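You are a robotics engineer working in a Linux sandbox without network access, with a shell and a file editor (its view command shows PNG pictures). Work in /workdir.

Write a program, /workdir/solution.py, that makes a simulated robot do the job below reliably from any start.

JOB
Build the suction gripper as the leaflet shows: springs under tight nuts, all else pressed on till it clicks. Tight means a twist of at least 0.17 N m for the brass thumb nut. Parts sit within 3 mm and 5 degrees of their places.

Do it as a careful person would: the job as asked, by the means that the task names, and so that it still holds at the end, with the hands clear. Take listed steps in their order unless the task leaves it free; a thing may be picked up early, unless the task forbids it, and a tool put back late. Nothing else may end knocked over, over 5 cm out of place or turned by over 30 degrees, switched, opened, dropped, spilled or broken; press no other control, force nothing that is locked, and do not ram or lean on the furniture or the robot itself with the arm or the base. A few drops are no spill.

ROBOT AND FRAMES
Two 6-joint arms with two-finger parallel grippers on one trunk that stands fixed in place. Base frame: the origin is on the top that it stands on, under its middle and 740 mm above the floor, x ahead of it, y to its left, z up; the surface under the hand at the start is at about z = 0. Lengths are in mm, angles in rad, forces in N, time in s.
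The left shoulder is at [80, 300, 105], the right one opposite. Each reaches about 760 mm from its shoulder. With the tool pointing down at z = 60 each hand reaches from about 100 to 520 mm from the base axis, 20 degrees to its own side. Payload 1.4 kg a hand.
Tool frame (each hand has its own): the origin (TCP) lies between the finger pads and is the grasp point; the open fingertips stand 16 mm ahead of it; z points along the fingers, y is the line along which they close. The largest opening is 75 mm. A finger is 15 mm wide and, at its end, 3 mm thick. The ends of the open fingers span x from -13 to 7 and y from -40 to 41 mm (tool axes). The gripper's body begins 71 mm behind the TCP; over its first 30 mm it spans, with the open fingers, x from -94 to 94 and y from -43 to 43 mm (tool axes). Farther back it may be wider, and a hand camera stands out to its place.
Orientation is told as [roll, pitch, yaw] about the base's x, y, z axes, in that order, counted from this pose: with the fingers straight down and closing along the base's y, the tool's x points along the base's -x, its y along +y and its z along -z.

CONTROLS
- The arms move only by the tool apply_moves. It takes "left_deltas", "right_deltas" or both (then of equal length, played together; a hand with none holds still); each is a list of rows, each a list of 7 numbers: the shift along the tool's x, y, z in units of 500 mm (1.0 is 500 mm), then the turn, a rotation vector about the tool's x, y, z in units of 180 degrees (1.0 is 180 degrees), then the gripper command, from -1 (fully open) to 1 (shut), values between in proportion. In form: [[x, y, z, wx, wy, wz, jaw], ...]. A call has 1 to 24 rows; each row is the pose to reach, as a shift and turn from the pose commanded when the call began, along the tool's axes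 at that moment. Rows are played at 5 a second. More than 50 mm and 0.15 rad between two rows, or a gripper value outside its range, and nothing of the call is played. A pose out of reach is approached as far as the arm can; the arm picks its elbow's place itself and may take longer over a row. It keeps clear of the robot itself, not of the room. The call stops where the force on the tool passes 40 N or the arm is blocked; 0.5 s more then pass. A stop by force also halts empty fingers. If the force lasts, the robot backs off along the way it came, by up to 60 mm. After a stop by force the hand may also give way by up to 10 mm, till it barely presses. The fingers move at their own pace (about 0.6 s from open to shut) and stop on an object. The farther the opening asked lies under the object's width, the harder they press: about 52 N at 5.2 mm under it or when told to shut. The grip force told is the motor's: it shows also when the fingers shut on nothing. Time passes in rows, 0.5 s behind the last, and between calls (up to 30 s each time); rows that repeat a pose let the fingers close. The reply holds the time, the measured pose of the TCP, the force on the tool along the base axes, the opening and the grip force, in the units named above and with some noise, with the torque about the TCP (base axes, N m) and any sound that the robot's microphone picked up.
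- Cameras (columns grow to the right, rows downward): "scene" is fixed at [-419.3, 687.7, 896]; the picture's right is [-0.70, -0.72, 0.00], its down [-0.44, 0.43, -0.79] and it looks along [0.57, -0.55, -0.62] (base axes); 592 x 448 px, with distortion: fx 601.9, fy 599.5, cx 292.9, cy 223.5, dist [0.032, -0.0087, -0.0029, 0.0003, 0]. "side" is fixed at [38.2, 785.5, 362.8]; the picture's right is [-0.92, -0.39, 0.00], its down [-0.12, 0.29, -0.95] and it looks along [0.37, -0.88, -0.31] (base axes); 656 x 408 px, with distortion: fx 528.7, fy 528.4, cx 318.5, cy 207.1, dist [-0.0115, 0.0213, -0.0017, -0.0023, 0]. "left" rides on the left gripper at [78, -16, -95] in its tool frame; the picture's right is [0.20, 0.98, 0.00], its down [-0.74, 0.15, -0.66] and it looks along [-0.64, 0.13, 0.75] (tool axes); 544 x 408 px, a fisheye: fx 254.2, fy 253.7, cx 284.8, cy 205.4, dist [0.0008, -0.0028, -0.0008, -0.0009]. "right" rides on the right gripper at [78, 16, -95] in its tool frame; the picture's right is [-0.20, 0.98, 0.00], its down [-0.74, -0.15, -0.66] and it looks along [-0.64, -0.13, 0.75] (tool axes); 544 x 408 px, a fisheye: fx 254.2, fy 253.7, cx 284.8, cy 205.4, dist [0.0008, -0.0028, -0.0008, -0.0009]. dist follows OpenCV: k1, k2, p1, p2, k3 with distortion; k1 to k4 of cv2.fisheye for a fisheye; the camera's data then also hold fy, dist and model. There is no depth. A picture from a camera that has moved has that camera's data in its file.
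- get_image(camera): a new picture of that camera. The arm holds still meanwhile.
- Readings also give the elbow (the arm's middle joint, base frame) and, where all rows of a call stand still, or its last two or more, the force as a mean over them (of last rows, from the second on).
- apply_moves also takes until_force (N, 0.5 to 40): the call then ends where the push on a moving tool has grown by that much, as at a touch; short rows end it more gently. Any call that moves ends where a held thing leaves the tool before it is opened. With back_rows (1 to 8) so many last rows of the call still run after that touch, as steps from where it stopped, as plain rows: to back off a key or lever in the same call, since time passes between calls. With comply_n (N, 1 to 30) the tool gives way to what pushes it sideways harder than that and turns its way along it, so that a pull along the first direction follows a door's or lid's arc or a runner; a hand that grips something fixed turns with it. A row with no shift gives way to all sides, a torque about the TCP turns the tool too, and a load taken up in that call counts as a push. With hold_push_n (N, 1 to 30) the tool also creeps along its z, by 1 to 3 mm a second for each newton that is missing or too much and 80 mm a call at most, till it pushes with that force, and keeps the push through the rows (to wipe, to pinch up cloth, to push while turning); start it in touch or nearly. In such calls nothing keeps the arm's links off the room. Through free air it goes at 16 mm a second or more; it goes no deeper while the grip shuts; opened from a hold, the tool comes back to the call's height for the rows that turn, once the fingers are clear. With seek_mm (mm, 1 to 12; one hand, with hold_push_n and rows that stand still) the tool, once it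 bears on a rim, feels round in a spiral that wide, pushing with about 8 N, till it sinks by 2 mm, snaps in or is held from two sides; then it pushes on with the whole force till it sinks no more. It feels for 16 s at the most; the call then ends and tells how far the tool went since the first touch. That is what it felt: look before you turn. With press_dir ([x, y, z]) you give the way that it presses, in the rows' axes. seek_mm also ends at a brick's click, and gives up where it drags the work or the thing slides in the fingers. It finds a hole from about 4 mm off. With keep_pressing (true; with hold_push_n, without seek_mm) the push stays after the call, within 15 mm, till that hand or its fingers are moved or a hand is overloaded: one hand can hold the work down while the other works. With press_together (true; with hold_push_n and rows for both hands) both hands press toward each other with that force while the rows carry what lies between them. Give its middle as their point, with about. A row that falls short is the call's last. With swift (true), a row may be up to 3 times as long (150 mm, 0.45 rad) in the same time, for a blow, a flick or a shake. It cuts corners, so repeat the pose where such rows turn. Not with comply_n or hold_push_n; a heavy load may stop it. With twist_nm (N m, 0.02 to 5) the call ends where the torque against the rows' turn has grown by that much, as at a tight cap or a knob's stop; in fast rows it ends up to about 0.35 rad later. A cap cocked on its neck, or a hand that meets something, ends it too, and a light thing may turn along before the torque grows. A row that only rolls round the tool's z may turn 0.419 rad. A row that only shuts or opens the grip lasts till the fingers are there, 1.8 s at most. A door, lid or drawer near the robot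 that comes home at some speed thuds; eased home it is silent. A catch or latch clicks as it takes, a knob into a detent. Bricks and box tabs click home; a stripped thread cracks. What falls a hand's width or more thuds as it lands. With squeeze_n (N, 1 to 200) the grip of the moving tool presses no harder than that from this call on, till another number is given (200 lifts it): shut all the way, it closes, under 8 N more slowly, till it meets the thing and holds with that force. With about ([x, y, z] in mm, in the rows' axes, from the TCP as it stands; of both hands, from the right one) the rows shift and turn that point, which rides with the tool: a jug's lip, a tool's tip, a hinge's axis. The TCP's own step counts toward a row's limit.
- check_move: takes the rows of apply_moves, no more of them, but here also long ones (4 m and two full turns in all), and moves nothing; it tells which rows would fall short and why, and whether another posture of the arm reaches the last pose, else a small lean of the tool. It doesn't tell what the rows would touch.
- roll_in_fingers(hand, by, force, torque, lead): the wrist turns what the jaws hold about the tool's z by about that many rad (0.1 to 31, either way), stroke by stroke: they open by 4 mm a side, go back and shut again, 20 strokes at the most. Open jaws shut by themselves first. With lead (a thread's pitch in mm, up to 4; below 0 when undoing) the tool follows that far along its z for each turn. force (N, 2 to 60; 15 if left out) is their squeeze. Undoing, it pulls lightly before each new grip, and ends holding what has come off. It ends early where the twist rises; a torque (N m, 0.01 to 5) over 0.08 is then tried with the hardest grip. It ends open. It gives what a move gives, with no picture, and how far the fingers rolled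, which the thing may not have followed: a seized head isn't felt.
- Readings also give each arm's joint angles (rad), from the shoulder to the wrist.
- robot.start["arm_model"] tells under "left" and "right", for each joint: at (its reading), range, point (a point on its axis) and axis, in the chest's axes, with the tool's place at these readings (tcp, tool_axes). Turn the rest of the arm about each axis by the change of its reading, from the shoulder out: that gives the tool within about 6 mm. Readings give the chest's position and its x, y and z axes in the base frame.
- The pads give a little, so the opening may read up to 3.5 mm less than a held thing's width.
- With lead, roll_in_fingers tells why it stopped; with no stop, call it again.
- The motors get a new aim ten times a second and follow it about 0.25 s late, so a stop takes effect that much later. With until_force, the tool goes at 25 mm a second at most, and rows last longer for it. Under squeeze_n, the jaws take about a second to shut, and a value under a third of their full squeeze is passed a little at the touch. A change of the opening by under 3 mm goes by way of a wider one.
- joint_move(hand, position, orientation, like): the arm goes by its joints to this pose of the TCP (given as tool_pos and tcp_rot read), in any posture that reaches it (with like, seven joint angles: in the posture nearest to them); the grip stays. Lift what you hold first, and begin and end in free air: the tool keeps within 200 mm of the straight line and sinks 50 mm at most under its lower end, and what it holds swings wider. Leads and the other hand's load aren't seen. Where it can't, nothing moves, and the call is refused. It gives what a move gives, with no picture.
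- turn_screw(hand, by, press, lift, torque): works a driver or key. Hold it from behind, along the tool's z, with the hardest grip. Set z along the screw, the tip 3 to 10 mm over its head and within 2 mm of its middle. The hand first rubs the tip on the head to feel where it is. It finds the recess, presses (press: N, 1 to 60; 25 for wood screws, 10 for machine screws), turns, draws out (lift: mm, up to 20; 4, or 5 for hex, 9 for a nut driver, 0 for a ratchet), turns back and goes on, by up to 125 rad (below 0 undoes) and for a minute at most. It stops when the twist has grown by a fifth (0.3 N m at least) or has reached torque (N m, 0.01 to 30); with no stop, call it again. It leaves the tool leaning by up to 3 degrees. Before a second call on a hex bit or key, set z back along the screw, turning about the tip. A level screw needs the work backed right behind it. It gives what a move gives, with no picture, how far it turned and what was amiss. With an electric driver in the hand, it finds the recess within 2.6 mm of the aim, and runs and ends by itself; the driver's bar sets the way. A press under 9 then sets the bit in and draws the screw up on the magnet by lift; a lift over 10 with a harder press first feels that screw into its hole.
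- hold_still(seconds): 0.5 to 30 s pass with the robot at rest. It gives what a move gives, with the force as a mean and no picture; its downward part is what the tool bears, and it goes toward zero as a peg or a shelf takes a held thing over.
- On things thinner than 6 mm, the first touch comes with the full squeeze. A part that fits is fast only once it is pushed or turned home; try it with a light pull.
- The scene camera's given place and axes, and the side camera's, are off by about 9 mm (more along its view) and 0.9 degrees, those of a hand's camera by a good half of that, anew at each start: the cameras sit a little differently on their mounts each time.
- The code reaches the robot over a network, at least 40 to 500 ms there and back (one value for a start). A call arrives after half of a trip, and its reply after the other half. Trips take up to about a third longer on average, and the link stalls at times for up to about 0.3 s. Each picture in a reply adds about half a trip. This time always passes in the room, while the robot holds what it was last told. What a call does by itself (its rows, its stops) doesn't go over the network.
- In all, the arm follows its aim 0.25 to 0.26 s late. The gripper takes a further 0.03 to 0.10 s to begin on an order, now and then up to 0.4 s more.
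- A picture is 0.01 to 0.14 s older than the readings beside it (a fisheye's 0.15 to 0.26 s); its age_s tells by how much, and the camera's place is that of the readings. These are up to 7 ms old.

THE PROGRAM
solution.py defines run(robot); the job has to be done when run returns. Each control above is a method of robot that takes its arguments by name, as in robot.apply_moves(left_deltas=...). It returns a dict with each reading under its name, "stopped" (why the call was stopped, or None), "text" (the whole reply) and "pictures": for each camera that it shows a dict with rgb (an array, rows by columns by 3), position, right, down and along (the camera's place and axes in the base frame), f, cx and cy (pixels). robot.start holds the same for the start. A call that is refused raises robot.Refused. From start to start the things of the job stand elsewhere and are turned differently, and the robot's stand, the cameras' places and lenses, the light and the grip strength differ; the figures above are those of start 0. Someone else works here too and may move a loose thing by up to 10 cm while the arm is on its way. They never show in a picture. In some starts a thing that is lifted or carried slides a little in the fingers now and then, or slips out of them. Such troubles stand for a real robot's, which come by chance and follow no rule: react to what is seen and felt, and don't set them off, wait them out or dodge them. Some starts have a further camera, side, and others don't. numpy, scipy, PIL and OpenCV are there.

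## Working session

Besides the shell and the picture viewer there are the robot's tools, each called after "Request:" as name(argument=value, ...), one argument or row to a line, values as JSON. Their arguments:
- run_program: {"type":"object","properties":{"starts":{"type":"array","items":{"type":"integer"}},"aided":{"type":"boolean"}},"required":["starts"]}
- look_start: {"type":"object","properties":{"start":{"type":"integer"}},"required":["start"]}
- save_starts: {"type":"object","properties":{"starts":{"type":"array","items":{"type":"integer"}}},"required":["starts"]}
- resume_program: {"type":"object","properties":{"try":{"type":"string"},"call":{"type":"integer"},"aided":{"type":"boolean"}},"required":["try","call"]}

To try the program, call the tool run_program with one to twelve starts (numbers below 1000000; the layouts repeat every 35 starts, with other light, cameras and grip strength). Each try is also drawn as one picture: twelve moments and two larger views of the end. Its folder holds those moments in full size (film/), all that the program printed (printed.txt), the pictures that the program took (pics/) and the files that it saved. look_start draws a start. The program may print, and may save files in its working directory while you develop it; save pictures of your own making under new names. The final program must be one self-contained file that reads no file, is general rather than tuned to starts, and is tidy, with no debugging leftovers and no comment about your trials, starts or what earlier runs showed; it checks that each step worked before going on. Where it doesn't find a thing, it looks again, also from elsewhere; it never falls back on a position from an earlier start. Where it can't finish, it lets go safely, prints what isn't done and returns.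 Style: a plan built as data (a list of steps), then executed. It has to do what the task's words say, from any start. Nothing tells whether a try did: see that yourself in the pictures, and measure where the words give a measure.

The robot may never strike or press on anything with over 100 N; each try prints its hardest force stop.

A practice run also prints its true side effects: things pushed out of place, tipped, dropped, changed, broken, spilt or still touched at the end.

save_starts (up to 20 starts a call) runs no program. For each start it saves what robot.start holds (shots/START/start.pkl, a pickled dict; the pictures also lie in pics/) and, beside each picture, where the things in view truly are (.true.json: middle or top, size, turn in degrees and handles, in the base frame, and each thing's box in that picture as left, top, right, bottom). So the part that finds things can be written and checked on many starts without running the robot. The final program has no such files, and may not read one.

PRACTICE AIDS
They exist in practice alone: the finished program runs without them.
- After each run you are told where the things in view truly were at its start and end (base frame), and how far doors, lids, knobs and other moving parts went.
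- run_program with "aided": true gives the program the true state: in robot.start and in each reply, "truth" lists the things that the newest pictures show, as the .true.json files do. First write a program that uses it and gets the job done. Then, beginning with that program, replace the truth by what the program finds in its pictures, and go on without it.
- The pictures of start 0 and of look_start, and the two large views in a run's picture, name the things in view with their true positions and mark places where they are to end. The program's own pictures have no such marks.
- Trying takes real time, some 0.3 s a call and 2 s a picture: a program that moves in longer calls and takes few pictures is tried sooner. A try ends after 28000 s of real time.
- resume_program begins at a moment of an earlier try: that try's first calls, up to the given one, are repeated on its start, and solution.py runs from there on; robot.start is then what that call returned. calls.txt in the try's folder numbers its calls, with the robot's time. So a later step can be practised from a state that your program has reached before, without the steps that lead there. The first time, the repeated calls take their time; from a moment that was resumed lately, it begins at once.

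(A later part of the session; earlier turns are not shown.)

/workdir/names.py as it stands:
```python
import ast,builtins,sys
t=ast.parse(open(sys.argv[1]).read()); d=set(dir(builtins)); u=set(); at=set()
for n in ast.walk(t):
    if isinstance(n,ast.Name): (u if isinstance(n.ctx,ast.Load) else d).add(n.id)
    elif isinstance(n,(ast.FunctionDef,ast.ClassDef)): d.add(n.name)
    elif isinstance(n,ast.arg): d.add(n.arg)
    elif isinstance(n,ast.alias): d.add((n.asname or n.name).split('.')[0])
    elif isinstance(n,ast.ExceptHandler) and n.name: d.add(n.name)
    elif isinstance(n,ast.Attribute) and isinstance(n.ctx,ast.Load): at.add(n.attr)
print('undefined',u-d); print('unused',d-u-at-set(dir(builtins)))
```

```bash
cd /workdir && cat src/*.py > solution.py && timeout 60 python3 names.py solution.py; cp solution.py sol_038.py; wc -l solution.py; diff sol_035.py solution.py | head -300; grep -n "truth" solution.py
```

```text
undefined set()
unused {'_', '__init__', '__str__'}
1976 solution.py
107c107
< UPRIGHT, LEANING, LYING, UPSIDE_DOWN = np.eye(3), ry(0.55), ry(np.pi / 2), ry(np.pi)
---
> UPRIGHT, LEANING, LYING, UPSIDE_DOWN = np.eye(3), ry(1.02), ry(np.pi / 2), ry(np.pi)
128,129c128,131
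< CUP = Kind("suction cup", "green", [lathe((9.5, 0), (9.5, 14)), lathe((9, 8.5), (16.8, 13.5), (16.8, 25), (11, 29)),
<                                     lathe((11, 28), (18.3, 37.4))], 18, 38, 36, 12, (LEANING, LYING, UPSIDE_DOWN))
---
> CUP = Kind("suction cup", "green",
>            [lathe((9.5, 0), (9.5, 14)), lathe((9.5, 10), (17.5, 16), (11.5, 20.5)),
>             lathe((11.5, 20.5), (17.5, 26), (11, 29.5)), lathe((11, 29), (19, 37))],
>            18, 38, 36, 12, (LEANING, LYING, UPSIDE_DOWN))
266a269,271
> NARROW_SEARCH = 14    # pixels; a small fitting that is sought farther afield may be mistaken
> 
> 
487c492
<                        (50, 50, 0.3 if kind is KEY and reach > 14 else 1e-4))
---
>                        (50, 50, 0.3 if kind is KEY and reach > NARROW_SEARCH else 1e-4))
504c509,510
<                 return np.tanh((contrast.mean() - 0.08) / 0.3)
---
>                 score = np.tanh((contrast.mean() - 0.08) / 0.3)
>                 return (score + (way > 0) * self.plainness(centre, R)) / 2 if kind is NUT else score
506a513,518
>     def plainness(self, centre, R):
>         """1 if the end of a nut is even from its hole to its rim, like its top; -1 if it shows the collar's step."""
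>         rings = np.array([self.pixel(centre + lathe((radius, 0)) @ R.T) for radius in (6.5, 8, 9.5)])
>         unevenness = sample(self.colour("hole")[1], rings).std(0).mean()
>         return np.clip((0.034 - unevenness) / 0.015, -1, 1) * self.shows(rings[-1]).all()
> 
672c684
<             if reach > {KEY: 45, PEG: 30}.get(kind, 14):
---
>             if reach > {KEY: 45, PEG: 30}.get(kind, NARROW_SEARCH):
676,677c688,689
<             miss = pixel - expected
<             if fit.visible < 0.8 or fit.support < 0.65 or miss @ np.linalg.solve(doubt, miss) > 20:
---
>             miss, rough = pixel - expected, kind is KEY and reach > NARROW_SEARCH
>             if fit.visible < 0.8 or fit.support < (0.5 if rough else 0.65) or miss @ np.linalg.solve(doubt, miss) > 20:
698c710
<         most, best = 4, None
---
>         most, best = 3, None
1446a1459
> BENCH_MIDDLE = (300, 0, 0)
1461c1474,1475
<     """Poses that show a place from several sides, each as low as there is room for."""
---
>     """Poses that show a place from several sides, each as near and as low as there is room for."""
>     inward = rz(bearing(BENCH_MIDDLE - target))[:, 0]
1463,1464c1477,1478
<         for height in (85, 110, 135, 155, 175):
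<             p, R = overlook(side, target, -40 * np.cos(spin), -40 * np.sin(spin), height, spin)
---
>         for back, height in product((0, 50, 100), (85, 110, 135, 155, 175)):
>             p, R = overlook(side, target + back * inward, -40 * np.cos(spin), -40 * np.sin(spin), height, spin)
1538,1539c1552,1553
<     def over_plate(self, arm):
<         return [overlook(arm.side, self.calibration.on_plate((0, 0, 0))[0], *place) for place in OVER_PLATE]
---
>     def over_plate(self, arm, aside=0):
>         return [overlook(arm.side, self.calibration.on_plate((0, aside, 0))[0], *place) for place in OVER_PLATE]
1550,1551c1564,1569
<             views += map(self.placed, self.pictures(arm, self.over_plate(arm)))
<             self.calibrate([view for view in views if view.side == arm.side])
---
>             for aside in (0, 70, -70):
>                 views += map(self.placed, self.pictures(arm, self.over_plate(arm, aside)))
>                 if self.calibrate([view for view in views if view.side == arm.side]):
>                     break
>             else:
>                 raise Trouble(f"the plate could not be made out by the {arm.name} hand's camera")
1563c1581
<         """Takes in an arm's first pictures, beginning with the one that shows the plate best."""
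---
>         """Takes in an arm's first pictures, from the one that shows the plate best. Tells whether one shows it."""
1565,1568c1583,1586
<         if not best:
<             raise Trouble("the plate could not be made out in a hand camera's pictures")
<         for view in sorted(views, key=lambda view: norm(view.q - best.q)):
<             self.take_in(view)
---
>         if best:
>             for view in sorted(views, key=lambda view: norm(view.q - best.q)):
>                 self.take_in(view)
>         return bool(best)
1824a1843,1844
>         if arm.gap < NUT.width - 7:
>             return False
1829c1849
<                 return arm.gap > NUT.width - 7
---
>                 return True
```

Request:
run_program(
  starts=[198,199,200,201,202,203,204,205,206,207,208,209],
)

```text
start 198: the program ran to its end; ended at 1414 s after 637 calls; force stops 0; side effects: none; picture: runs/038_start198/film.png
truly, at the start (base frame, mm): spring middle [151.0, -81.0, 13.0], turned -137.0 degrees; spring middle [384.0, 91.0, 13.0], turned 41.0 degrees; spring middle [479.0, -129.0, 13.0], turned 89.0 degrees; spring middle [555.0, 111.0, 13.0], turned 20.0 degrees; vacuum ejector middle [461.0, -252.0, 16.0], turned 90.0 degrees; silencer middle [456.0, -28.0, 13.0], turned 106.0 degrees; box probe middle [476.0, -609.0, 26.0], turned 102.0 degrees; blanking cap middle [419.0, -380.0, 9.0], turned 78.0 degrees; blanking cap middle [398.0, -314.0, 9.0], turned -83.0 degrees; brass thumb nut middle [463.0, 71.0, 8.0], turned 25.0 degrees; suction cup middle [478.0, -543.0, 19.0], turned -40.0 degrees; brass thumb nut middle [517.0, 23.0, 8.0], turned 9.0 degrees; suction cup middle [145.0, -488.0, 19.0], turned -8.0 degrees; brass thumb nut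 middle [413.0, -23.0, 8.0], turned 74.0 degrees; suction cup middle [290.0, -362.0, 19.0], turned -114.0 degrees; brass thumb nut middle [348.0, 209.0, 8.0], turned -157.0 degrees
truly, at the end (base frame, mm): spring middle [384.0, -235.0, 63.0], turned 161.0 degrees; spring middle [385.0, -65.0, 63.0], turned 26.0 degrees; spring middle [295.0, -235.0, 63.0], turned 67.0 degrees; spring middle [295.0, -64.0, 63.0], turned -19.0 degrees; vacuum ejector middle [340.0, -126.0, 66.0], turned 90.0 degrees; silencer middle [340.0, -126.0, 87.0], turned 127.0 degrees; box probe middle [340.0, -188.0, 76.0], turned 161.0 degrees; blanking cap middle [390.0, -150.0, 59.0], turned 111.0 degrees; blanking cap middle [290.0, -150.0, 59.0], turned -48.0 degrees; brass thumb nut middle [295.0, -235.0, 84.0], turned -18.0 degrees; suction cup middle [295.0, -235.0, 113.0], turned 5.0 degrees; brass thumb nut middle [295.0, -65.0, 84.0], turned -38.0 degrees; suction cup middle [385.0, -65.0, 113.0], turned 93.0 degrees; brass thumb nut middle [385.0, -235.0, 84.0], turned 23.0 degrees; suction cup middle [295.0, -65.0, 113.0], turned -55.0 degrees; brass thumb nut middle [385.0, -65.0, 84.0], turned 157.0 degrees
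Trying again, as the blanking cap is no longer where it was.
Trying again, as the blanking cap is no longer where it was.
The gripper is built.

start 199: the program ran to its end; ended at 1001 s after 390 calls; force stops 0; side effects: none; picture: runs/038_start199/film.png
truly, at the start (base frame, mm): spring middle [458.0, -132.0, 13.0], turned 19.0 degrees; spring middle [498.0, 125.0, 13.0], turned 33.0 degrees; spring middle [283.0, 261.0, 13.0], turned 25.0 degrees; spring middle [301.0, 50.0, 13.0], turned 79.0 degrees; vacuum ejector middle [460.0, 45.0, 16.0], turned -165.0 degrees; silencer middle [360.0, 36.0, 13.0], turned -167.0 degrees; box probe middle [373.0, -439.0, 26.0], turned -78.0 degrees; blanking cap middle [500.0, -47.0, 9.0], turned -14.0 degrees; blanking cap middle [497.0, -618.0, 9.0], turned 167.0 degrees; brass thumb nut middle [506.0, -102.0, 8.0], turned -73.0 degrees; suction cup middle [447.0, -412.0, 19.0], turned 38.0 degrees; brass thumb nut middle [185.0, -205.0, 8.0], turned -43.0 degrees; suction cup middle [291.0, -343.0, 19.0], turned 35.0 degrees; brass thumb nut middle [276.0, -19.0, 8.0], turned 22.0 degrees; suction cup middle [425.0, -283.0, 19.0], turned 19.0 degrees; brass thumb nut middle [171.0, 93.0, 8.0], turned 45.0 degrees
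truly, at the end (base frame, mm): spring middle [458.0, -132.0, 13.0], turned 19.0 degrees; spring middle [498.0, 125.0, 13.0], turned 33.0 degrees; spring middle [283.0, 261.0, 13.0], turned 25.0 degrees; spring middle [301.0, 50.0, 13.0], turned 79.0 degrees; vacuum ejector middle [460.0, 45.0, 16.0], turned -165.0 degrees; silencer middle [360.0, 36.0, 13.0], turned -167.0 degrees; box probe middle [373.0, -439.0, 26.0], turned -78.0 degrees; blanking cap middle [390.0, -150.0, 59.0], turned -31.0 degrees; blanking cap middle [581.0, -679.0, 9.0], turned 61.0 degrees; brass thumb nut middle [506.0, -102.0, 8.0], turned -73.0 degrees; suction cup middle [447.0, -412.0, 19.0], turned 38.0 degrees; brass thumb nut middle [185.0, -205.0, 8.0], turned -43.0 degrees; suction cup middle [291.0, -343.0, 19.0], turned 35.0 degrees; brass thumb nut middle [276.0, -19.0, 8.0], turned 22.0 degrees; suction cup middle [425.0, -283.0, 19.0], turned 19.0 degrees; brass thumb nut middle [171.0, 93.0, 8.0], turned 45.0 degrees
Trying again, as the right arm was stopped: stopped in row 14 (right hand): the held thing left the tool; the commanded pose is now the measured one.
Trying again, as no blanking cap within reach.
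Trying again, as no blanking cap within reach.
Trying again, as no blanking cap within reach.
Trying again, as no blanking cap within reach.
Trying again, as no blanking cap within reach.
Trying again, as no blanking cap within reach.
Trying again, as no blanking cap within reach.
Trying again, as no blanking cap within reach.
Trying again, as no blanking cap within reach.
Trying again, as no blanking cap within reach.
Trying again, as no blanking cap within reach.
Trying again, as no blanking cap within reach.
Trying again, as no blanking cap within reach.
Giving up, as the blanking cap at (-50, 0) on the plate would not go on.
Not done: the blanking cap at (-50, 0) on the plate.
Not done: the vacuum ejector at (0, 24) on the plate.
Not done: the silencer at (0, 24) on the plate.
Not done: the box probe at (0, -38) on the plate.
Not done: the spring at (45, -85) on the plate.
Not done: the spring at (-45, -85) on the plate.
Not done: the spring at (45, 85) on the plate.
Not done: the spring at (-45, 85) on the plate.
Not done: the brass thumb nut at (45, -85) on the plate.
Not done: the brass thumb nut at (-45, -85) on the plate.
Not done: the brass thumb nut at (-45, 85) on the plate.
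Not done: the brass thumb nut at (45, 85) on the plate.
Not done: the suction cup at (-45, 85) on the plate.
Not done: the suction cup at (45, 85) on the plate.
Not done: the suction cup at (-45, -85) on the plate.
Not done: the suction cup at (45, -85) on the plate.

start 200: the program ran to its end; ended at 1779 s after 699 calls; force stops 0; side effects: none; picture: runs/038_start200/film.png
truly, at the start (base frame, mm): spring middle [544.0, 88.0, 13.0], turned 6.0 degrees; spring middle [308.0, 219.0, 13.0], turned -56.0 degrees; spring middle [154.0, -82.0, 13.0], turned 40.0 degrees; spring middle [373.0, 213.0, 13.0], turned -49.0 degrees; vacuum ejector middle [203.0, -169.0, 16.0], turned -64.0 degrees; silencer middle [510.0, -85.0, 13.0], turned -2.0 degrees; box probe middle [438.0, -80.0, 26.0], turned 23.0 degrees; blanking cap middle [390.0, -358.0, 9.0], turned 102.0 degrees; blanking cap middle [380.0, -477.0, 9.0], turned 168.0 degrees; brass thumb nut middle [430.0, -253.0, 8.0], turned -35.0 degrees; suction cup middle [234.0, -513.0, 19.0], turned -55.0 degrees; brass thumb nut middle [299.0, 65.0, 8.0], turned -44.0 degrees; suction cup middle [465.0, -183.0, 19.0], turned 165.0 degrees; brass thumb nut middle [461.0, 55.0, 8.0], turned -15.0 degrees; suction cup middle [448.0, -479.0, 19.0], turned -97.0 degrees; brass thumb nut middle [515.0, 39.0, 8.0], turned 147.0 degrees
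truly, at the end (base frame, mm): spring middle [295.0, -65.0, 63.0], turned -26.0 degrees; spring middle [295.0, -235.0, 63.0], turned -105.0 degrees; spring middle [384.0, -235.0, 63.0], turned -16.0 degrees; spring middle [385.0, -64.0, 63.0], turned -87.0 degrees; vacuum ejector middle [340.0, -126.0, 66.0], turned -90.0 degrees; silencer middle [340.0, -126.0, 87.0], turned 65.0 degrees; box probe middle [340.0, -188.0, 76.0], turned 37.0 degrees; blanking cap middle [290.0, -150.0, 59.0], turned 146.0 degrees; blanking cap middle [390.0, -150.0, 59.0], turned 175.0 degrees; brass thumb nut middle [295.0, -235.0, 84.0], turned -78.0 degrees; suction cup middle [295.0, -65.0, 113.0], turned 40.0 degrees; brass thumb nut middle [385.0, -235.0, 84.0], turned -111.0 degrees; suction cup middle [295.0, -235.0, 113.0], turned -174.0 degrees; brass thumb nut middle [385.0, -65.0, 84.0], turned -41.0 degrees; suction cup middle [385.0, -65.0, 113.0], turned -38.0 degrees; brass thumb nut middle [295.0, -65.0, 84.0], turned 97.0 degrees
Trying again, as the right arm was stopped: stopped in row 20 (right hand): the held thing left the tool; the commanded pose is now the measured one.
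Trying again, as the right arm was stopped: stopped in row 11 (right hand): the held thing left the tool; the commanded pose is now the measured one.
Trying again, as the silencer is no longer where it was.
The gripper is built.

start 201: the program ran to its end; ended at 310 s after 164 calls; force stops 0; side effects: sg ejector is still touched; picture: runs/038_start201/film.png
truly, at the start (base frame, mm): spring middle [546.0, -31.0, 13.0], turned -99.0 degrees; spring middle [314.0, 222.0, 13.0], turned -113.0 degrees; spring middle [284.0, 275.0, 13.0], turned 28.0 degrees; spring middle [392.0, 385.0, 13.0], turned -77.0 degrees; vacuum ejector middle [133.0, 170.0, 16.0], turned 103.0 degrees; silencer middle [488.0, 329.0, 13.0], turned -151.0 degrees; box probe middle [441.0, 216.0, 26.0], turned -176.0 degrees; blanking cap middle [212.0, -203.0, 9.0], turned 54.0 degrees; blanking cap middle [528.0, 72.0, 9.0], turned -68.0 degrees; brass thumb nut middle [373.0, 218.0, 8.0], turned 170.0 degrees; suction cup middle [547.0, -116.0, 19.0], turned 80.0 degrees; brass thumb nut middle [185.0, 328.0, 8.0], turned 139.0 degrees; suction cup middle [455.0, 80.0, 19.0], turned 122.0 degrees; brass thumb nut middle [226.0, 40.0, 8.0], turned -93.0 degrees; suction cup middle [165.0, -70.0, 19.0], turned 130.0 degrees; brass thumb nut middle [442.0, 465.0, 8.0], turned -23.0 degrees
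truly, at the end (base frame, mm): spring middle [546.0, -31.0, 13.0], turned -99.0 degrees; spring middle [314.0, 222.0, 13.0], turned -113.0 degrees; spring middle [284.0, 275.0, 13.0], turned 28.0 degrees; spring middle [392.0, 385.0, 13.0], turned -77.0 degrees; vacuum ejector middle [133.0, 168.0, 16.0], turned 103.0 degrees; silencer middle [488.0, 329.0, 13.0], turned -151.0 degrees; box probe middle [441.0, 216.0, 26.0], turned -176.0 degrees; blanking cap middle [390.0, 50.0, 59.0], turned 90.0 degrees; blanking cap middle [290.0, 50.0, 59.0], turned -89.0 degrees; brass thumb nut middle [373.0, 218.0, 8.0], turned 170.0 degrees; suction cup middle [547.0, -116.0, 19.0], turned 80.0 degrees; brass thumb nut middle [185.0, 328.0, 8.0], turned 139.0 degrees; suction cup middle [455.0, 80.0, 19.0], turned 122.0 degrees; brass thumb nut middle [226.0, 40.0, 8.0], turned -93.0 degrees; suction cup middle [165.0, -70.0, 19.0], turned 130.0 degrees; brass thumb nut middle [442.0, 465.0, 8.0], turned -23.0 degrees
Trying again, as the right arm was stopped: a pose was out of reach.
Trying again, as the right arm was stopped: a pose was out of reach.
Trying again, as the right arm was stopped: a pose was out of reach.
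Trying again, as the right arm was stopped: a pose was out of reach.
Trying again, as the right arm was stopped: a pose was out of reach.
Trying again, as the right arm was stopped: a pose was out of reach.
Trying again, as the right arm was stopped: a pose was out of reach.
Trying again, as the right arm was stopped: a pose was out of reach.
Trying again, as the right arm was stopped: a pose was out of reach.
Trying again, as the right arm was stopped: a pose was out of reach.
Trying again, as the right arm was stopped: a pose was out of reach.
Trying again, as the right arm was stopped: a pose was out of reach.
Trying again, as the right arm was stopped: a pose was out of reach.
Trying again, as the right arm was stopped: a pose was out of reach.
Giving up, as the vacuum ejector at (0, 24) on the plate would not go on.
Not done: the vacuum ejector at (0, 24) on the plate.
Not done: the silencer at (0, 24) on the plate.
Not done: the box probe at (0, -38) on the plate.
Not done: the spring at (45, -85) on the plate.
Not done: the spring at (-45, -85) on the plate.
Not done: the spring at (45, 85) on the plate.
Not done: the spring at (-45, 85) on the plate.
Not done: the brass thumb nut at (45, -85) on the plate.
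Not done: the brass thumb nut at (-45, -85) on the plate.
Not done: the brass thumb nut at (45, 85) on the plate.
Not done: the brass thumb nut at (-45, 85) on the plate.
Not done: the suction cup at (-45, 85) on the plate.
Not done: the suction cup at (45, 85) on the plate.
Not done: the suction cup at (-45, -85) on the plate.
Not done: the suction cup at (45, -85) on the plate.

start 202: the program ran to its end; ended at 1458 s after 587 calls; force stops 0; side effects: none; picture: runs/038_start202/film.png
truly, at the start (base frame, mm): spring middle [569.0, -41.0, 13.0], turned 158.0 degrees; spring middle [461.0, -22.0, 13.0], turned -158.0 degrees; spring middle [539.0, -92.0, 13.0], turned -175.0 degrees; spring middle [142.0, -20.0, 13.0], turned 96.0 degrees; vacuum ejector middle [515.0, -28.0, 16.0], turned -19.0 degrees; silencer middle [450.0, -107.0, 13.0], turned -57.0 degrees; box probe middle [301.0, -382.0, 26.0], turned 108.0 degrees; blanking cap middle [503.0, -356.0, 9.0], turned -172.0 degrees; blanking cap middle [424.0, -579.0, 9.0], turned -30.0 degrees; brass thumb nut middle [193.0, -175.0, 8.0], turned -124.0 degrees; suction cup middle [449.0, -408.0, 19.0], turned -19.0 degrees; brass thumb nut middle [469.0, -264.0, 8.0], turned -4.0 degrees; suction cup middle [235.0, -435.0, 19.0], turned -11.0 degrees; brass thumb nut middle [221.0, -316.0, 8.0], turned 101.0 degrees; suction cup middle [513.0, -512.0, 19.0], turned -153.0 degrees; brass thumb nut middle [315.0, 0.0, 8.0], turned 120.0 degrees
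truly, at the end (base frame, mm): spring middle [295.0, -165.0, 63.0], turned 175.0 degrees; spring middle [295.0, -335.0, 63.0], turned 158.0 degrees; spring middle [384.0, -165.0, 63.0], turned -177.0 degrees; spring middle [384.0, -335.0, 63.0], turned 15.0 degrees; vacuum ejector middle [340.0, -226.0, 66.0], turned 90.0 degrees; silencer middle [340.0, -226.0, 87.0], turned -68.0 degrees; box probe middle [340.0, -288.0, 76.0], turned -173.0 degrees; blanking cap middle [290.0, -250.0, 59.0], turned -124.0 degrees; blanking cap middle [390.0, -250.0, 59.0], turned 17.0 degrees; brass thumb nut middle [295.0, -165.0, 84.0], turned -131.0 degrees; suction cup middle [296.0, -165.0, 113.0], turned 25.0 degrees; brass thumb nut middle [295.0, -335.0, 84.0], turned -38.0 degrees; suction cup middle [386.0, -165.0, 113.0], turned 49.0 degrees; brass thumb nut middle [385.0, -165.0, 84.0], turned 46.0 degrees; suction cup middle [385.0, -335.0, 113.0], turned -135.0 degrees; brass thumb nut middle [385.0, -335.0, 84.0], turned 50.0 degrees
Trying again, as the blanking cap is no longer where it was.
The gripper is built.

start 203: the program ran to its end; ended at 1443 s after 631 calls; force stops 0; side effects: none; picture: runs/038_start203/film.png
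truly, at the start (base frame, mm): spring middle [316.0, -189.0, 13.0], turned -161.0 degrees; spring middle [472.0, 128.0, 13.0], turned 142.0 degrees; spring middle [536.0, -76.0, 13.0], turned -179.0 degrees; spring middle [300.0, 173.0, 13.0], turned 55.0 degrees; vacuum ejector middle [446.0, 39.0, 16.0], turned -84.0 degrees; silencer middle [402.0, 112.0, 13.0], turned 135.0 degrees; box probe middle [287.0, -400.0, 26.0], turned 27.0 degrees; blanking cap middle [298.0, -472.0, 9.0], turned 177.0 degrees; blanking cap middle [540.0, -421.0, 9.0], turned -19.0 degrees; brass thumb nut middle [338.0, 397.0, 8.0], turned -2.0 degrees; suction cup middle [443.0, -77.0, 19.0], turned -2.0 degrees; brass thumb nut middle [399.0, 157.0, 8.0], turned 15.0 degrees; suction cup middle [150.0, -93.0, 19.0], turned -41.0 degrees; brass thumb nut middle [507.0, 53.0, 8.0], turned 102.0 degrees; suction cup middle [357.0, -391.0, 19.0], turned 111.0 degrees; brass thumb nut middle [239.0, 89.0, 8.0], turned 61.0 degrees
truly, at the end (base frame, mm): spring middle [295.0, -135.0, 63.0], turned 143.0 degrees; spring middle [295.0, 35.0, 63.0], turned 114.0 degrees; spring middle [385.0, -135.0, 63.0], turned -179.0 degrees; spring middle [385.0, 35.0, 63.0], turned 34.0 degrees; vacuum ejector middle [340.0, -26.0, 66.0], turned -90.0 degrees; silencer middle [340.0, -26.0, 87.0], turned 80.0 degrees; box probe middle [340.0, -88.0, 76.0], turned 89.0 degrees; blanking cap middle [290.0, -50.0, 59.0], turned -100.0 degrees; blanking cap middle [390.0, -50.0, 59.0], turned 44.0 degrees; brass thumb nut middle [385.0, 35.0, 84.0], turned -77.0 degrees; suction cup middle [296.0, -135.0, 113.0], turned 61.0 degrees; brass thumb nut middle [295.0, -135.0, 84.0], turned -36.0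 degrees; suction cup middle [296.0, 35.0, 113.0], turned -11.0 degrees; brass thumb nut middle [295.0, 35.0, 84.0], turned 77.0 degrees; suction cup middle [385.0, 35.0, 113.0], turned 175.0 degrees; brass thumb nut middle [385.0, -135.0, 84.0], turned -4.0 degrees
Trying again, as the brass thumb nut has shifted in the fingers.
The gripper is built.

start 204: the program ran to its end; ended at 1945 s after 781 calls; force stops 0; side effects: none; picture: runs/038_start204/film.png
truly, at the start (base frame, mm): spring middle [290.0, 173.0, 13.0], turned 53.0 degrees; spring middle [351.0, 42.0, 13.0], turned -104.0 degrees; spring middle [130.0, -53.0, 13.0], turned -177.0 degrees; spring middle [462.0, 190.0, 13.0], turned -24.0 degrees; vacuum ejector middle [457.0, -114.0, 16.0], turned 84.0 degrees; silencer middle [221.0, -166.0, 13.0], turned 173.0 degrees; box probe middle [358.0, -14.0, 26.0], turned 131.0 degrees; blanking cap middle [392.0, -402.0, 9.0], turned 119.0 degrees; blanking cap middle [248.0, -497.0, 9.0], turned -56.0 degrees; brass thumb nut middle [460.0, -29.0, 8.0], turned -101.0 degrees; suction cup middle [504.0, -187.0, 19.0], turned -83.0 degrees; brass thumb nut middle [244.0, 21.0, 8.0], turned 40.0 degrees; suction cup middle [278.0, -292.0, 19.0], turned 171.0 degrees; brass thumb nut middle [456.0, 91.0, 8.0], turned -86.0 degrees; suction cup middle [435.0, -319.0, 19.0], turned 76.0 degrees; brass thumb nut middle [221.0, 100.0, 8.0], turned 112.0 degrees
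truly, at the end (base frame, mm): spring middle [384.0, -65.0, 63.0], turned 15.0 degrees; spring middle [385.0, -235.0, 63.0], turned -141.0 degrees; spring middle [295.0, -235.0, 63.0], turned 112.0 degrees; spring middle [295.0, -64.0, 63.0], turned -65.0 degrees; vacuum ejector middle [340.0, -126.0, 66.0], turned -90.0 degrees; silencer middle [340.0, -126.0, 87.0], turned -134.0 degrees; box probe middle [340.0, -188.0, 76.0], turned 63.0 degrees; blanking cap middle [290.0, -150.0, 59.0], turned 168.0 degrees; blanking cap middle [390.0, -150.0, 59.0], turned 16.0 degrees; brass thumb nut middle [295.0, -65.0, 84.0], turned -87.0 degrees; suction cup middle [385.0, -235.0, 113.0], turned -87.0 degrees; brass thumb nut middle [295.0, -235.0, 84.0], turned -22.0 degrees; suction cup middle [295.0, -235.0, 113.0], turned 117.0 degrees; brass thumb nut middle [385.0, -65.0, 84.0], turned -128.0 degrees; suction cup middle [385.0, -65.0, 113.0], turned 115.0 degrees; brass thumb nut middle [385.0, -235.0, 84.0], turned 34.0 degrees
Trying again, as the vacuum ejector has shifted in the fingers.
Trying again, as the silencer has come off.
Trying again, as the left arm was stopped: stopped in row 6 (left hand): the held thing left the tool; the commanded pose is now the measured one.
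The gripper is built.

start 205: the program ran to its end; ended at 1308 s after 615 calls; force stops 0; side effects: none; picture: runs/038_start205/film.png
truly, at the start (base frame, mm): spring middle [454.0, 181.0, 13.0], turned 177.0 degrees; spring middle [464.0, -95.0, 13.0], turned -77.0 degrees; spring middle [374.0, 127.0, 13.0], turned 141.0 degrees; spring middle [274.0, 206.0, 13.0], turned -123.0 degrees; vacuum ejector middle [468.0, 234.0, 16.0], turned 105.0 degrees; silencer middle [458.0, 299.0, 13.0], turned 3.0 degrees; box probe middle [462.0, -199.0, 26.0], turned -133.0 degrees; blanking cap middle [330.0, -505.0, 9.0], turned -146.0 degrees; blanking cap middle [232.0, -506.0, 9.0], turned 13.0 degrees; brass thumb nut middle [390.0, -334.0, 8.0], turned 128.0 degrees; suction cup middle [501.0, -439.0, 19.0], turned -88.0 degrees; brass thumb nut middle [158.0, 84.0, 8.0], turned -163.0 degrees; suction cup middle [372.0, 57.0, 19.0], turned -33.0 degrees; brass thumb nut middle [226.0, -136.0, 8.0], turned -179.0 degrees; suction cup middle [418.0, -436.0, 19.0], turned 163.0 degrees; brass thumb nut middle [207.0, -89.0, 8.0], turned 149.0 degrees
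truly, at the end (base frame, mm): spring middle [385.0, -15.0, 63.0], turned 158.0 degrees; spring middle [384.0, -185.0, 63.0], turned -87.0 degrees; spring middle [294.0, -185.0, 63.0], turned 112.0 degrees; spring middle [294.0, -15.0, 63.0], turned -157.0 degrees; vacuum ejector middle [340.0, -76.0, 66.0], turned 90.0 degrees; silencer middle [340.0, -76.0, 87.0], turned -50.0 degrees; box probe middle [340.0, -138.0, 76.0], turned -129.0 degrees; blanking cap middle [290.0, -100.0, 59.0], turned -68.0 degrees; blanking cap middle [390.0, -100.0, 59.0], turned 95.0 degrees; brass thumb nut middle [385.0, -15.0, 84.0], turned 164.0 degrees; suction cup middle [385.0, -15.0, 113.0], turned -29.0 degrees; brass thumb nut middle [385.0, -185.0, 84.0], turned 120.0 degrees; suction cup middle [385.0, -185.0, 113.0], turned -166.0 degrees; brass thumb nut middle [295.0, -185.0, 84.0], turned 108.0 degrees; suction cup middle [295.0, -15.0, 113.0], turned -126.0 degrees; brass thumb nut middle [295.0, -15.0, 84.0], turned 129.0 degrees
The gripper is built.

start 206: the program ran to its end; ended at 1290 s after 623 calls; force stops 0; side effects: none; picture: runs/038_start206/film.png
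truly, at the start (base frame, mm): spring middle [419.0, 198.0, 13.0], turned -124.0 degrees; spring middle [273.0, 346.0, 13.0], turned 22.0 degrees; spring middle [417.0, 316.0, 13.0], turned 1.0 degrees; spring middle [386.0, 398.0, 13.0], turned 105.0 degrees; vacuum ejector middle [349.0, -29.0, 16.0], turned -152.0 degrees; silencer middle [200.0, 461.0, 13.0], turned -137.0 degrees; box probe middle [392.0, 67.0, 26.0], turned 124.0 degrees; blanking cap middle [403.0, 123.0, 9.0], turned 169.0 degrees; blanking cap middle [256.0, -272.0, 9.0], turned -54.0 degrees; brass thumb nut middle [457.0, 46.0, 8.0], turned 122.0 degrees; suction cup middle [187.0, -59.0, 19.0], turned -115.0 degrees; brass thumb nut middle [372.0, 344.0, 8.0], turned 82.0 degrees; suction cup middle [118.0, -206.0, 19.0], turned 79.0 degrees; brass thumb nut middle [328.0, 460.0, 8.0], turned 174.0 degrees; suction cup middle [442.0, -288.0, 19.0], turned -132.0 degrees; brass thumb nut middle [429.0, 268.0, 8.0], turned 171.0 degrees
truly, at the end (base frame, mm): spring middle [244.0, 185.0, 63.0], turned -129.0 degrees; spring middle [244.0, 15.0, 63.0], turned -48.0 degrees; spring middle [335.0, 16.0, 63.0], turned -48.0 degrees; spring middle [334.0, 185.0, 63.0], turned 65.0 degrees; vacuum ejector middle [290.0, 124.0, 66.0], turned 90.0 degrees; silencer middle [290.0, 124.0, 87.0], turned 137.0 degrees; box probe middle [290.0, 62.0, 76.0], turned 100.0 degrees; blanking cap middle [340.0, 100.0, 59.0], turned 160.0 degrees; blanking cap middle [240.0, 100.0, 59.0], turned 28.0 degrees; brass thumb nut middle [245.0, 185.0, 84.0], turned 143.0 degrees; suction cup middle [245.0, 185.0, 113.0], turned -77.0 degrees; brass thumb nut middle [245.0, 15.0, 84.0], turned -3.0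 degrees; suction cup middle [335.0, 15.0, 113.0], turned 10.0 degrees; brass thumb nut middle [335.0, 185.0, 84.0], turned 102.0 degrees; suction cup middle [336.0, 185.0, 113.0], turned -14.0 degrees; brass thumb nut middle [335.0, 15.0, 84.0], turned 112.0 degrees
The gripper is built.

start 207: the program ran to its end; ended at 1426 s after 613 calls; force stops 0; side effects: none; picture: runs/038_start207/film.png
truly, at the start (base frame, mm): spring middle [255.0, -229.0, 13.0], turned 140.0 degrees; spring middle [464.0, 68.0, 13.0], turned -6.0 degrees; spring middle [496.0, 202.0, 13.0], turned -138.0 degrees; spring middle [383.0, 80.0, 13.0], turned -115.0 degrees; vacuum ejector middle [508.0, 32.0, 16.0], turned -1.0 degrees; silencer middle [424.0, 142.0, 13.0], turned -176.0 degrees; box probe middle [308.0, -219.0, 26.0], turned -40.0 degrees; blanking cap middle [190.0, -445.0, 9.0], turned -96.0 degrees; blanking cap middle [541.0, -261.0, 9.0], turned 24.0 degrees; brass thumb nut middle [526.0, -166.0, 8.0], turned -64.0 degrees; suction cup middle [461.0, -106.0, 19.0], turned 158.0 degrees; brass thumb nut middle [246.0, 280.0, 8.0], turned 18.0 degrees; suction cup middle [212.0, 8.0, 19.0], turned 78.0 degrees; brass thumb nut middle [402.0, 272.0, 8.0], turned -74.0 degrees; suction cup middle [559.0, -363.0, 19.0], turned -74.0 degrees; brass thumb nut middle [174.0, 207.0, 8.0], turned -32.0 degrees
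truly, at the end (base frame, mm): spring middle [385.0, -135.0, 63.0], turned 145.0 degrees; spring middle [385.0, 35.0, 63.0], turned -16.0 degrees; spring middle [295.0, -135.0, 63.0], turned 171.0 degrees; spring middle [296.0, 35.0, 63.0], turned 118.0 degrees; vacuum ejector middle [340.0, -26.0, 66.0], turned 90.0 degrees; silencer middle [340.0, -26.0, 87.0], turned 158.0 degrees; box probe middle [340.0, -88.0, 76.0], turned -21.0 degrees; blanking cap middle [290.0, -50.0, 59.0], turned 2.0 degrees; blanking cap middle [390.0, -50.0, 59.0], turned 58.0 degrees; brass thumb nut middle [385.0, -135.0, 84.0], turned -70.0 degrees; suction cup middle [385.0, -135.0, 113.0], turned 126.0 degrees; brass thumb nut middle [295.0, 35.0, 84.0], turned -66.0 degrees; suction cup middle [295.0, 35.0, 113.0], turned 91.0 degrees; brass thumb nut middle [385.0, 35.0, 84.0], turned -121.0 degrees; suction cup middle [295.0, -135.0, 113.0], turned -42.0 degrees; brass thumb nut middle [295.0, -135.0, 84.0], turned -85.0 degrees
The gripper is built.

start 208: the program ran to its end; ended at 1335 s after 613 calls; force stops 0; side effects: none; picture: runs/038_start208/film.png
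truly, at the start (base frame, mm): spring middle [354.0, 186.0, 13.0], turned 23.0 degrees; spring middle [324.0, 123.0, 13.0], turned 107.0 degrees; spring middle [524.0, 45.0, 13.0], turned 59.0 degrees; spring middle [193.0, 33.0, 13.0], turned -73.0 degrees; vacuum ejector middle [503.0, -188.0, 16.0], turned -9.0 degrees; silencer middle [264.0, 289.0, 13.0], turned -118.0 degrees; box probe middle [217.0, -122.0, 26.0], turned 17.0 degrees; blanking cap middle [371.0, -175.0, 9.0], turned -109.0 degrees; blanking cap middle [265.0, -245.0, 9.0], turned -7.0 degrees; brass thumb nut middle [427.0, 224.0, 8.0], turned -169.0 degrees; suction cup middle [291.0, -323.0, 19.0], turned 162.0 degrees; brass thumb nut middle [225.0, 106.0, 8.0], turned -164.0 degrees; suction cup middle [496.0, -80.0, 19.0], turned -67.0 degrees; brass thumb nut middle [390.0, 129.0, 8.0], turned -18.0 degrees; suction cup middle [376.0, -548.0, 19.0], turned -50.0 degrees; brass thumb nut middle [449.0, 155.0, 8.0], turned -23.0 degrees
truly, at the end (base frame, mm): spring middle [385.0, 35.0, 63.0], turned 3.0 degrees; spring middle [295.0, -135.0, 63.0], turned 80.0 degrees; spring middle [295.0, 35.0, 63.0], turned 42.0 degrees; spring middle [384.0, -135.0, 63.0], turned -115.0 degrees; vacuum ejector middle [340.0, -26.0, 66.0], turned 90.0 degrees; silencer middle [340.0, -26.0, 87.0], turned 172.0 degrees; box probe middle [340.0, -88.0, 76.0], turned 6.0 degrees; blanking cap middle [390.0, -50.0, 59.0], turned 113.0 degrees; blanking cap middle [290.0, -50.0, 59.0], turned 24.0 degrees; brass thumb nut middle [295.0, 35.0, 84.0], turned 136.0 degrees; suction cup middle [385.0, 35.0, 113.0], turned -146.0 degrees; brass thumb nut middle [385.0, -135.0, 84.0], turned 137.0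 degrees; suction cup middle [295.0, -135.0, 113.0], turned -46.0 degrees; brass thumb nut middle [295.0, -135.0, 84.0], turned -72.0 degrees; suction cup middle [295.0, 35.0, 113.0], turned 44.0 degrees; brass thumb nut middle [385.0, 35.0, 84.0], turned -60.0 degrees
Trying again, as the silencer is no longer where it was.
Trying again, as the silencer is no longer where it was.
The gripper is built.

start 209: the program ran to its end; ended at 1282 s after 586 calls; force stops 0; side effects: none; picture: runs/038_start209/film.png
truly, at the start (base frame, mm): spring middle [460.0, -97.0, 13.0], turned 144.0 degrees; spring middle [560.0, 80.0, 13.0], turned 178.0 degrees; spring middle [303.0, 30.0, 13.0], turned -169.0 degrees; spring middle [522.0, 128.0, 13.0], turned -106.0 degrees; vacuum ejector middle [467.0, -12.0, 16.0], turned 36.0 degrees; silencer middle [357.0, 30.0, 13.0], turned -73.0 degrees; box probe middle [239.0, -229.0, 26.0], turned 149.0 degrees; blanking cap middle [342.0, -341.0, 9.0], turned 116.0 degrees; blanking cap middle [244.0, -463.0, 9.0], turned 54.0 degrees; brass thumb nut middle [367.0, 125.0, 8.0], turned 52.0 degrees; suction cup middle [392.0, -488.0, 19.0], turned 4.0 degrees; brass thumb nut middle [291.0, 131.0, 8.0], turned 145.0 degrees; suction cup middle [482.0, -214.0, 19.0], turned -153.0 degrees; brass thumb nut middle [186.0, -74.0, 8.0], turned 88.0 degrees; suction cup middle [425.0, -416.0, 19.0], turned 90.0 degrees; brass thumb nut middle [317.0, 204.0, 8.0], turned 91.0 degrees
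truly, at the end (base frame, mm): spring middle [294.0, -235.0, 63.0], turned 132.0 degrees; spring middle [295.0, -65.0, 63.0], turned 132.0 degrees; spring middle [385.0, -235.0, 63.0], turned 131.0 degrees; spring middle [385.0, -65.0, 63.0], turned -131.0 degrees; vacuum ejector middle [340.0, -126.0, 66.0], turned 90.0 degrees; silencer middle [340.0, -126.0, 87.0], turned -89.0 degrees; box probe middle [340.0, -188.0, 76.0], turned 172.0 degrees; blanking cap middle [390.0, -150.0, 59.0], turned 149.0 degrees; blanking cap middle [290.0, -150.0, 59.0], turned 131.0 degrees; brass thumb nut middle [385.0, -65.0, 84.0], turned 13.0 degrees; suction cup middle [295.0, -235.0, 113.0], turned 49.0 degrees; brass thumb nut middle [295.0, -235.0, 84.0], turned 82.0 degrees; suction cup middle [385.0, -235.0, 114.0], turned -129.0 degrees; brass thumb nut middle [385.0, -235.0, 84.0], turned 24.0 degrees; suction cup middle [295.0, -65.0, 113.0], turned 152.0 degrees; brass thumb nut middle [295.0, -65.0, 84.0], turned 33.0 degrees
The gripper is built.
```

```bash
cd /workdir && ls runs/038_start201 && sed -n '1,400p' runs/038_start201/calls.txt | cut -c1-220 | tail -75
```

```text
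calls.txt
film
film.png
pics
printed.txt
solution.py
63 141.0 s apply_moves
64 143.7 s apply_moves
65 144.1 s get_image
66 146.6 s apply_moves
67 152.3 s apply_moves
68 152.7 s get_image
69 155.5 s apply_moves
70 159.4 s apply_moves
71 161.3 s apply_moves
72 162.8 s apply_moves
73 164.4 s apply_moves
74 166.9 s apply_moves
75 173.1 s apply_moves
76 174.3 s joint_move
77 180.0 s apply_moves
78 180.4 s get_image
79 182.4 s apply_moves
80 183.9 s apply_moves
81 185.4 s apply_moves
82 185.9 s get_image
83 188.2 s apply_moves
84 189.7 s apply_moves
85 192.5 s apply_moves
86 192.9 s get_image
87 195.2 s apply_moves
88 200.7 s apply_moves
89 201.1 s get_image
90 203.9 s apply_moves
91 207.9 s apply_moves
92 209.8 s apply_moves
93 211.1 s apply_moves
94 212.6 s apply_moves
95 214.9 s apply_moves
96 220.4 s apply_moves
97 221.5 s joint_move
98 227.2 s apply_moves
99 230.9 s apply_moves
100 231.3 s get_image
101 233.3 s apply_moves
102 233.7 s get_image
103 235.3 s apply_moves
104 236.5 s joint_move
105 239.2 s apply_moves
106 245.5 s apply_moves
107 247.3 s apply_moves
108 247.8 s get_image
109 249.7 s apply_moves
110 250.1 s get_image
111 252.1 s apply_moves
112 253.6 s apply_moves
113 256.0 s apply_moves
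114 257.5 s apply_moves
115 260.6 s apply_moves
116 262.1 s apply_moves
117 264.4 s apply_moves
118 266.0 s apply_moves
119 268.9 s apply_moves
120 270.4 s apply_moves
121 272.7 s apply_moves
122 274.4 s apply_moves
123 276.9 s apply_moves
124 278.5 s apply_moves
125 281.3 s apply_moves
126 282.8 s apply_moves
127 286.6 s apply_moves
128 288.2 s apply_moves
129 291.4 s apply_moves
130 292.9 s apply_moves
131 296.1 s apply_moves
132 297.7 s apply_moves
133 300.7 s apply_moves
134 302.2 s apply_moves
135 306.2 s apply_moves
136 307.8 s apply_moves
137 309.4 s apply_moves
```

```bash
cd /workdir && cat src/d_arm.py
```

```text
# ---------------------------------------------------------------- moving an arm

PAD = np.array([-1.5, 0.0, 10.0])


class Arm:
    """One arm. Its joints trail their aims by friction, so each aim is set ahead by that much."""
    STIFFNESS = np.array([80, 80, 80, 10, 10, 10])    # N m / rad

    def __init__(self, robot, side, calibration, sounds):
        self.robot, self.side, self.calibration, self.sounds = robot, side, calibration, sounds
        self.name = "left" if side > 0 else "right"
        self.opening = FULL_GAP
        self.friction = np.ones(6)
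        self.slack = np.zeros(6)
        self.aim = self.q = inverse(read_pose(robot.start, self.name), side)
        self.read(robot.start)

    def read(self, reply):
        self.reply, before = reply, self.q
        self.q = inverse(read_pose(reply, self.name), self.side)
        self.gap = reply[self.name + "_finger_gap"]
        self.force = np.array(reply[self.name + "_contact_force"])
        self.twist = reply[self.name + "_moment"][2]
        lag, drift = self.aim - self.q, (self.q - before) / Calibration.BACKLASH
        self.slack = np.where(abs(lag) > 0.004, np.sign(lag), np.clip(self.slack + drift, -1, 1))
        self.listen(reply)

    def listen(self, reply):
        for line in reply["text"].split("\n"):
            if line.startswith("heard:"):
                self.sounds.update(line.replace(",", " ").split()[1:])

    @property
    def pose(self):
        return self.calibration.tool(self.side, self.q, self.slack)

    def lag(self, q, way):
        """How far joints that turn these ways (1, -1 or 0) trail their aims."""
        reach = distance(self.side, forward(q, self.side)[0])
        usual = np.where(way > 0, (6, 4 + 0.043 * reach, 17, 20, 15, 11), (6, 0.075 * reach, 20, 22, 15, 11))
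        return way * self.friction * usual / 1000

    def joints(self, pose, rounds=3):
        return self.calibration.joints(self.side, pose, self.slack, rounds)

    def eased(self, pose):
        """The joints for a pose, tipped outward as far as it takes to reach it; close to the base, about the wrist."""
        outward, across, _ = rz(heading(self.side, pose[0])).T
        lever = np.interp(distance(self.side, pose[0]), (140, 175), (HAND, 0))
        for tip in np.arange(0, 1.3, 0.04):
            tipped = pose[0] + tip * lever * outward, turn(-tip * across) @ pose[1]
            q = self.joints(tipped, 1)
            if q[3] < JOINT_MAX[3] - 0.045 and q[2] > JOINT_MIN[2] + 0.1:
                break
        return np.clip(self.joints(tipped), JOINT_MIN + 0.03, JOINT_MAX - 0.03)

    def play(self, aims, **options):
        """Sends joint aims as rows, with more rows between those that lie too far apart."""
        steps, pace = [self.aim], 3.2 if options.get("swift") else 1
        for aim in np.clip(aims, JOINT_MIN + 0.012, JOINT_MAX - 0.012):
            a, b = forward(steps[-1], self.side), forward(aim, self.side)
            count = int(max(norm(a[0] - b[0]) / 42, norm(turn_of(a[1].T @ b[1])) / 0.135) / pace) + 1
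            steps += list(np.linspace(steps[-1], aim, count + 1)[1:])
        for first in range(1, len(steps), 24):
            batch, back = steps[first:first + 24], invert(forward(self.aim, self.side))
            moves = [chain(back, forward(aim, self.side)) for aim in batch]
            jaw = 1 - 2 * self.opening / FULL_GAP
            rows = [[*(p / 500).tolist(), *(turn_of(R) / np.pi).tolist(), jaw] for p, R in moves]
            try:
                reply = self.robot.apply_moves(**{self.name + "_deltas": rows}, **options)
            except self.robot.Refused as refusal:
                raise Trouble(f"a move of the {self.name} arm was refused: {refusal}") from refusal
            self.aim = batch[-1]
            self.read(reply)
            if self.reply["stopped"] or "out of reach" in self.reply["text"]:
                why = self.reply["stopped"] or "a pose was out of reach"
                self.regain()
                raise Stopped(f"the {self.name} arm was stopped: {why}")

    def regain(self):
        """Gives the arm a known aim again after a call that has changed it."""
        self.aim = np.clip(self.q, JOINT_MIN + 0.03, JOINT_MAX - 0.03)
        p, R = forward(self.aim, self.side)
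        angles = Rotation.from_matrix(R @ DOWN).as_euler("xyz")
        with suppress(self.robot.Refused):
            self.read(self.robot.joint_move(hand=self.name, position=p.tolist(), orientation=angles.tolist(),
                                            like=self.reply[self.name + "_joint angles"]))

    def follow(self, path, rest=1, load=None, **options):
        """Goes through joint readings, pushing with a load if one is given. Returns how each joint last turned."""
        aims, last, way, still = [], self.q, np.zeros(6), True
        for q in path:
            moving = abs(q - last) > 0.002
            way = np.where(moving, np.sign(q - last), way)
            lead = Calibration.BACKLASH * (way - self.slack) * abs(way) + self.lag(q, way)
            if load is not None:
                lead += self.strain(q, PAD, load)
            # The joints only set off together if each has first taken up its friction.
            if still and moving.any():
                aims.append(last + lead)
            last, still = np.where(moving, q, last), not moving.any()
            aims.append(last + lead)
        self.play(aims + aims[-1:] * rest, **options)
        return way

    def strain(self, q, point, force, twist=0.0):
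        """How far beyond q the aims must lie for a point of the tool's frame to push, and to twist clockwise."""
        def work(x):
            p, R = forward(x, self.side)
            return (p + R @ point) @ force / 1000 - turn_of(R @ forward(q, self.side)[1].T)[2] * twist

        return slope(work, q)[1] / self.STIFFNESS

    def line(self, start, end, step=33.0):
        """Joint readings along a straight line, bent where it would pass close by the arm's base."""
        turns = [turn_of(rz(-heading(self.side, p)) @ R @ DOWN) for p, R in (start, end)]
        nearest = min(220, distance(self.side, start[0]), distance(self.side, end[0]))
        sweep = heading(self.side, end[0]) - heading(self.side, start[0])
        count = int(max(norm(end[0] - start[0]) / step, norm(turns[1] - turns[0] + sweep * UP) / 0.115)) + 1
        path = []
        for share in np.arange(1, count + 1) / count:
            p = start[0] + share * (end[0] - start[0])
            outward = rz(heading(self.side, p))
            p = p + outward[:, 0] * max(nearest - distance(self.side, p), 0)
            path.append(self.eased((p, outward @ turn(turns[0] + share * (turns[1] - turns[0])) @ DOWN)))
        return path

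    def glide(self, pose, step=25.0):
        self.follow(self.line(self.pose, pose, step))

    def travel(self, pose, height):
        """Goes up to a height, across, and down to a pose."""
        start = self.pose
        up, over = (raised(end, max(height - end[0][2], 0)) for end in (start, pose))
        path = []
        for a, b, step in ((start, up, 22), (up, over, 36), (over, pose, 25)):
            if norm(a[0] - b[0]) > 2 or not np.allclose(a[1], b[1]):
                path += self.line(a, b, step)
                path += path[-1:]
        way = self.follow(path or [self.q])
        usual = self.lag(self.q, way)
        self.friction *= 1 + 0.1 * np.clip((self.aim - self.q - usual) * usual / (usual ** 2 + 0.006 ** 2), -0.5, 0.5)

    def settle(self, pose, within, step=25.0):
        """Glides to a pose and corrects what is left."""
        for _ in range(4):
            self.glide(pose, step)
            left = norm(self.pose[0] - pose[0])
            if left < within:
                return
            if left > 15:
                raise Trouble(f"something is in the way of the {self.name} arm")

    def set_opening(self, opening, rows=2, **options):
        self.opening = opening
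        self.play([self.aim] * rows, **options)

    def look(self):
        reply = self.robot.get_image(camera=self.name)
        self.listen(reply)
        return View(reply["pictures"][self.name], self.side, self.q, self.slack, self.gap)


def read_pose(reply, name):
    return np.array(reply[name + "_tool_pos"]), Rotation.from_euler("xyz", reply[name + "_tcp_rot"]).as_matrix() @ DOWN


def read_mount(reply, name):
    """Where a hand's camera is said to sit, in the tool's frame."""
    picture = reply["pictures"][name]
    axes = Rotation.from_matrix(np.array([picture["right"], picture["down"], picture["along"]]).T).as_matrix()
    return chain(invert(read_pose(reply, name)), (np.array(picture["position"]), axes))
```

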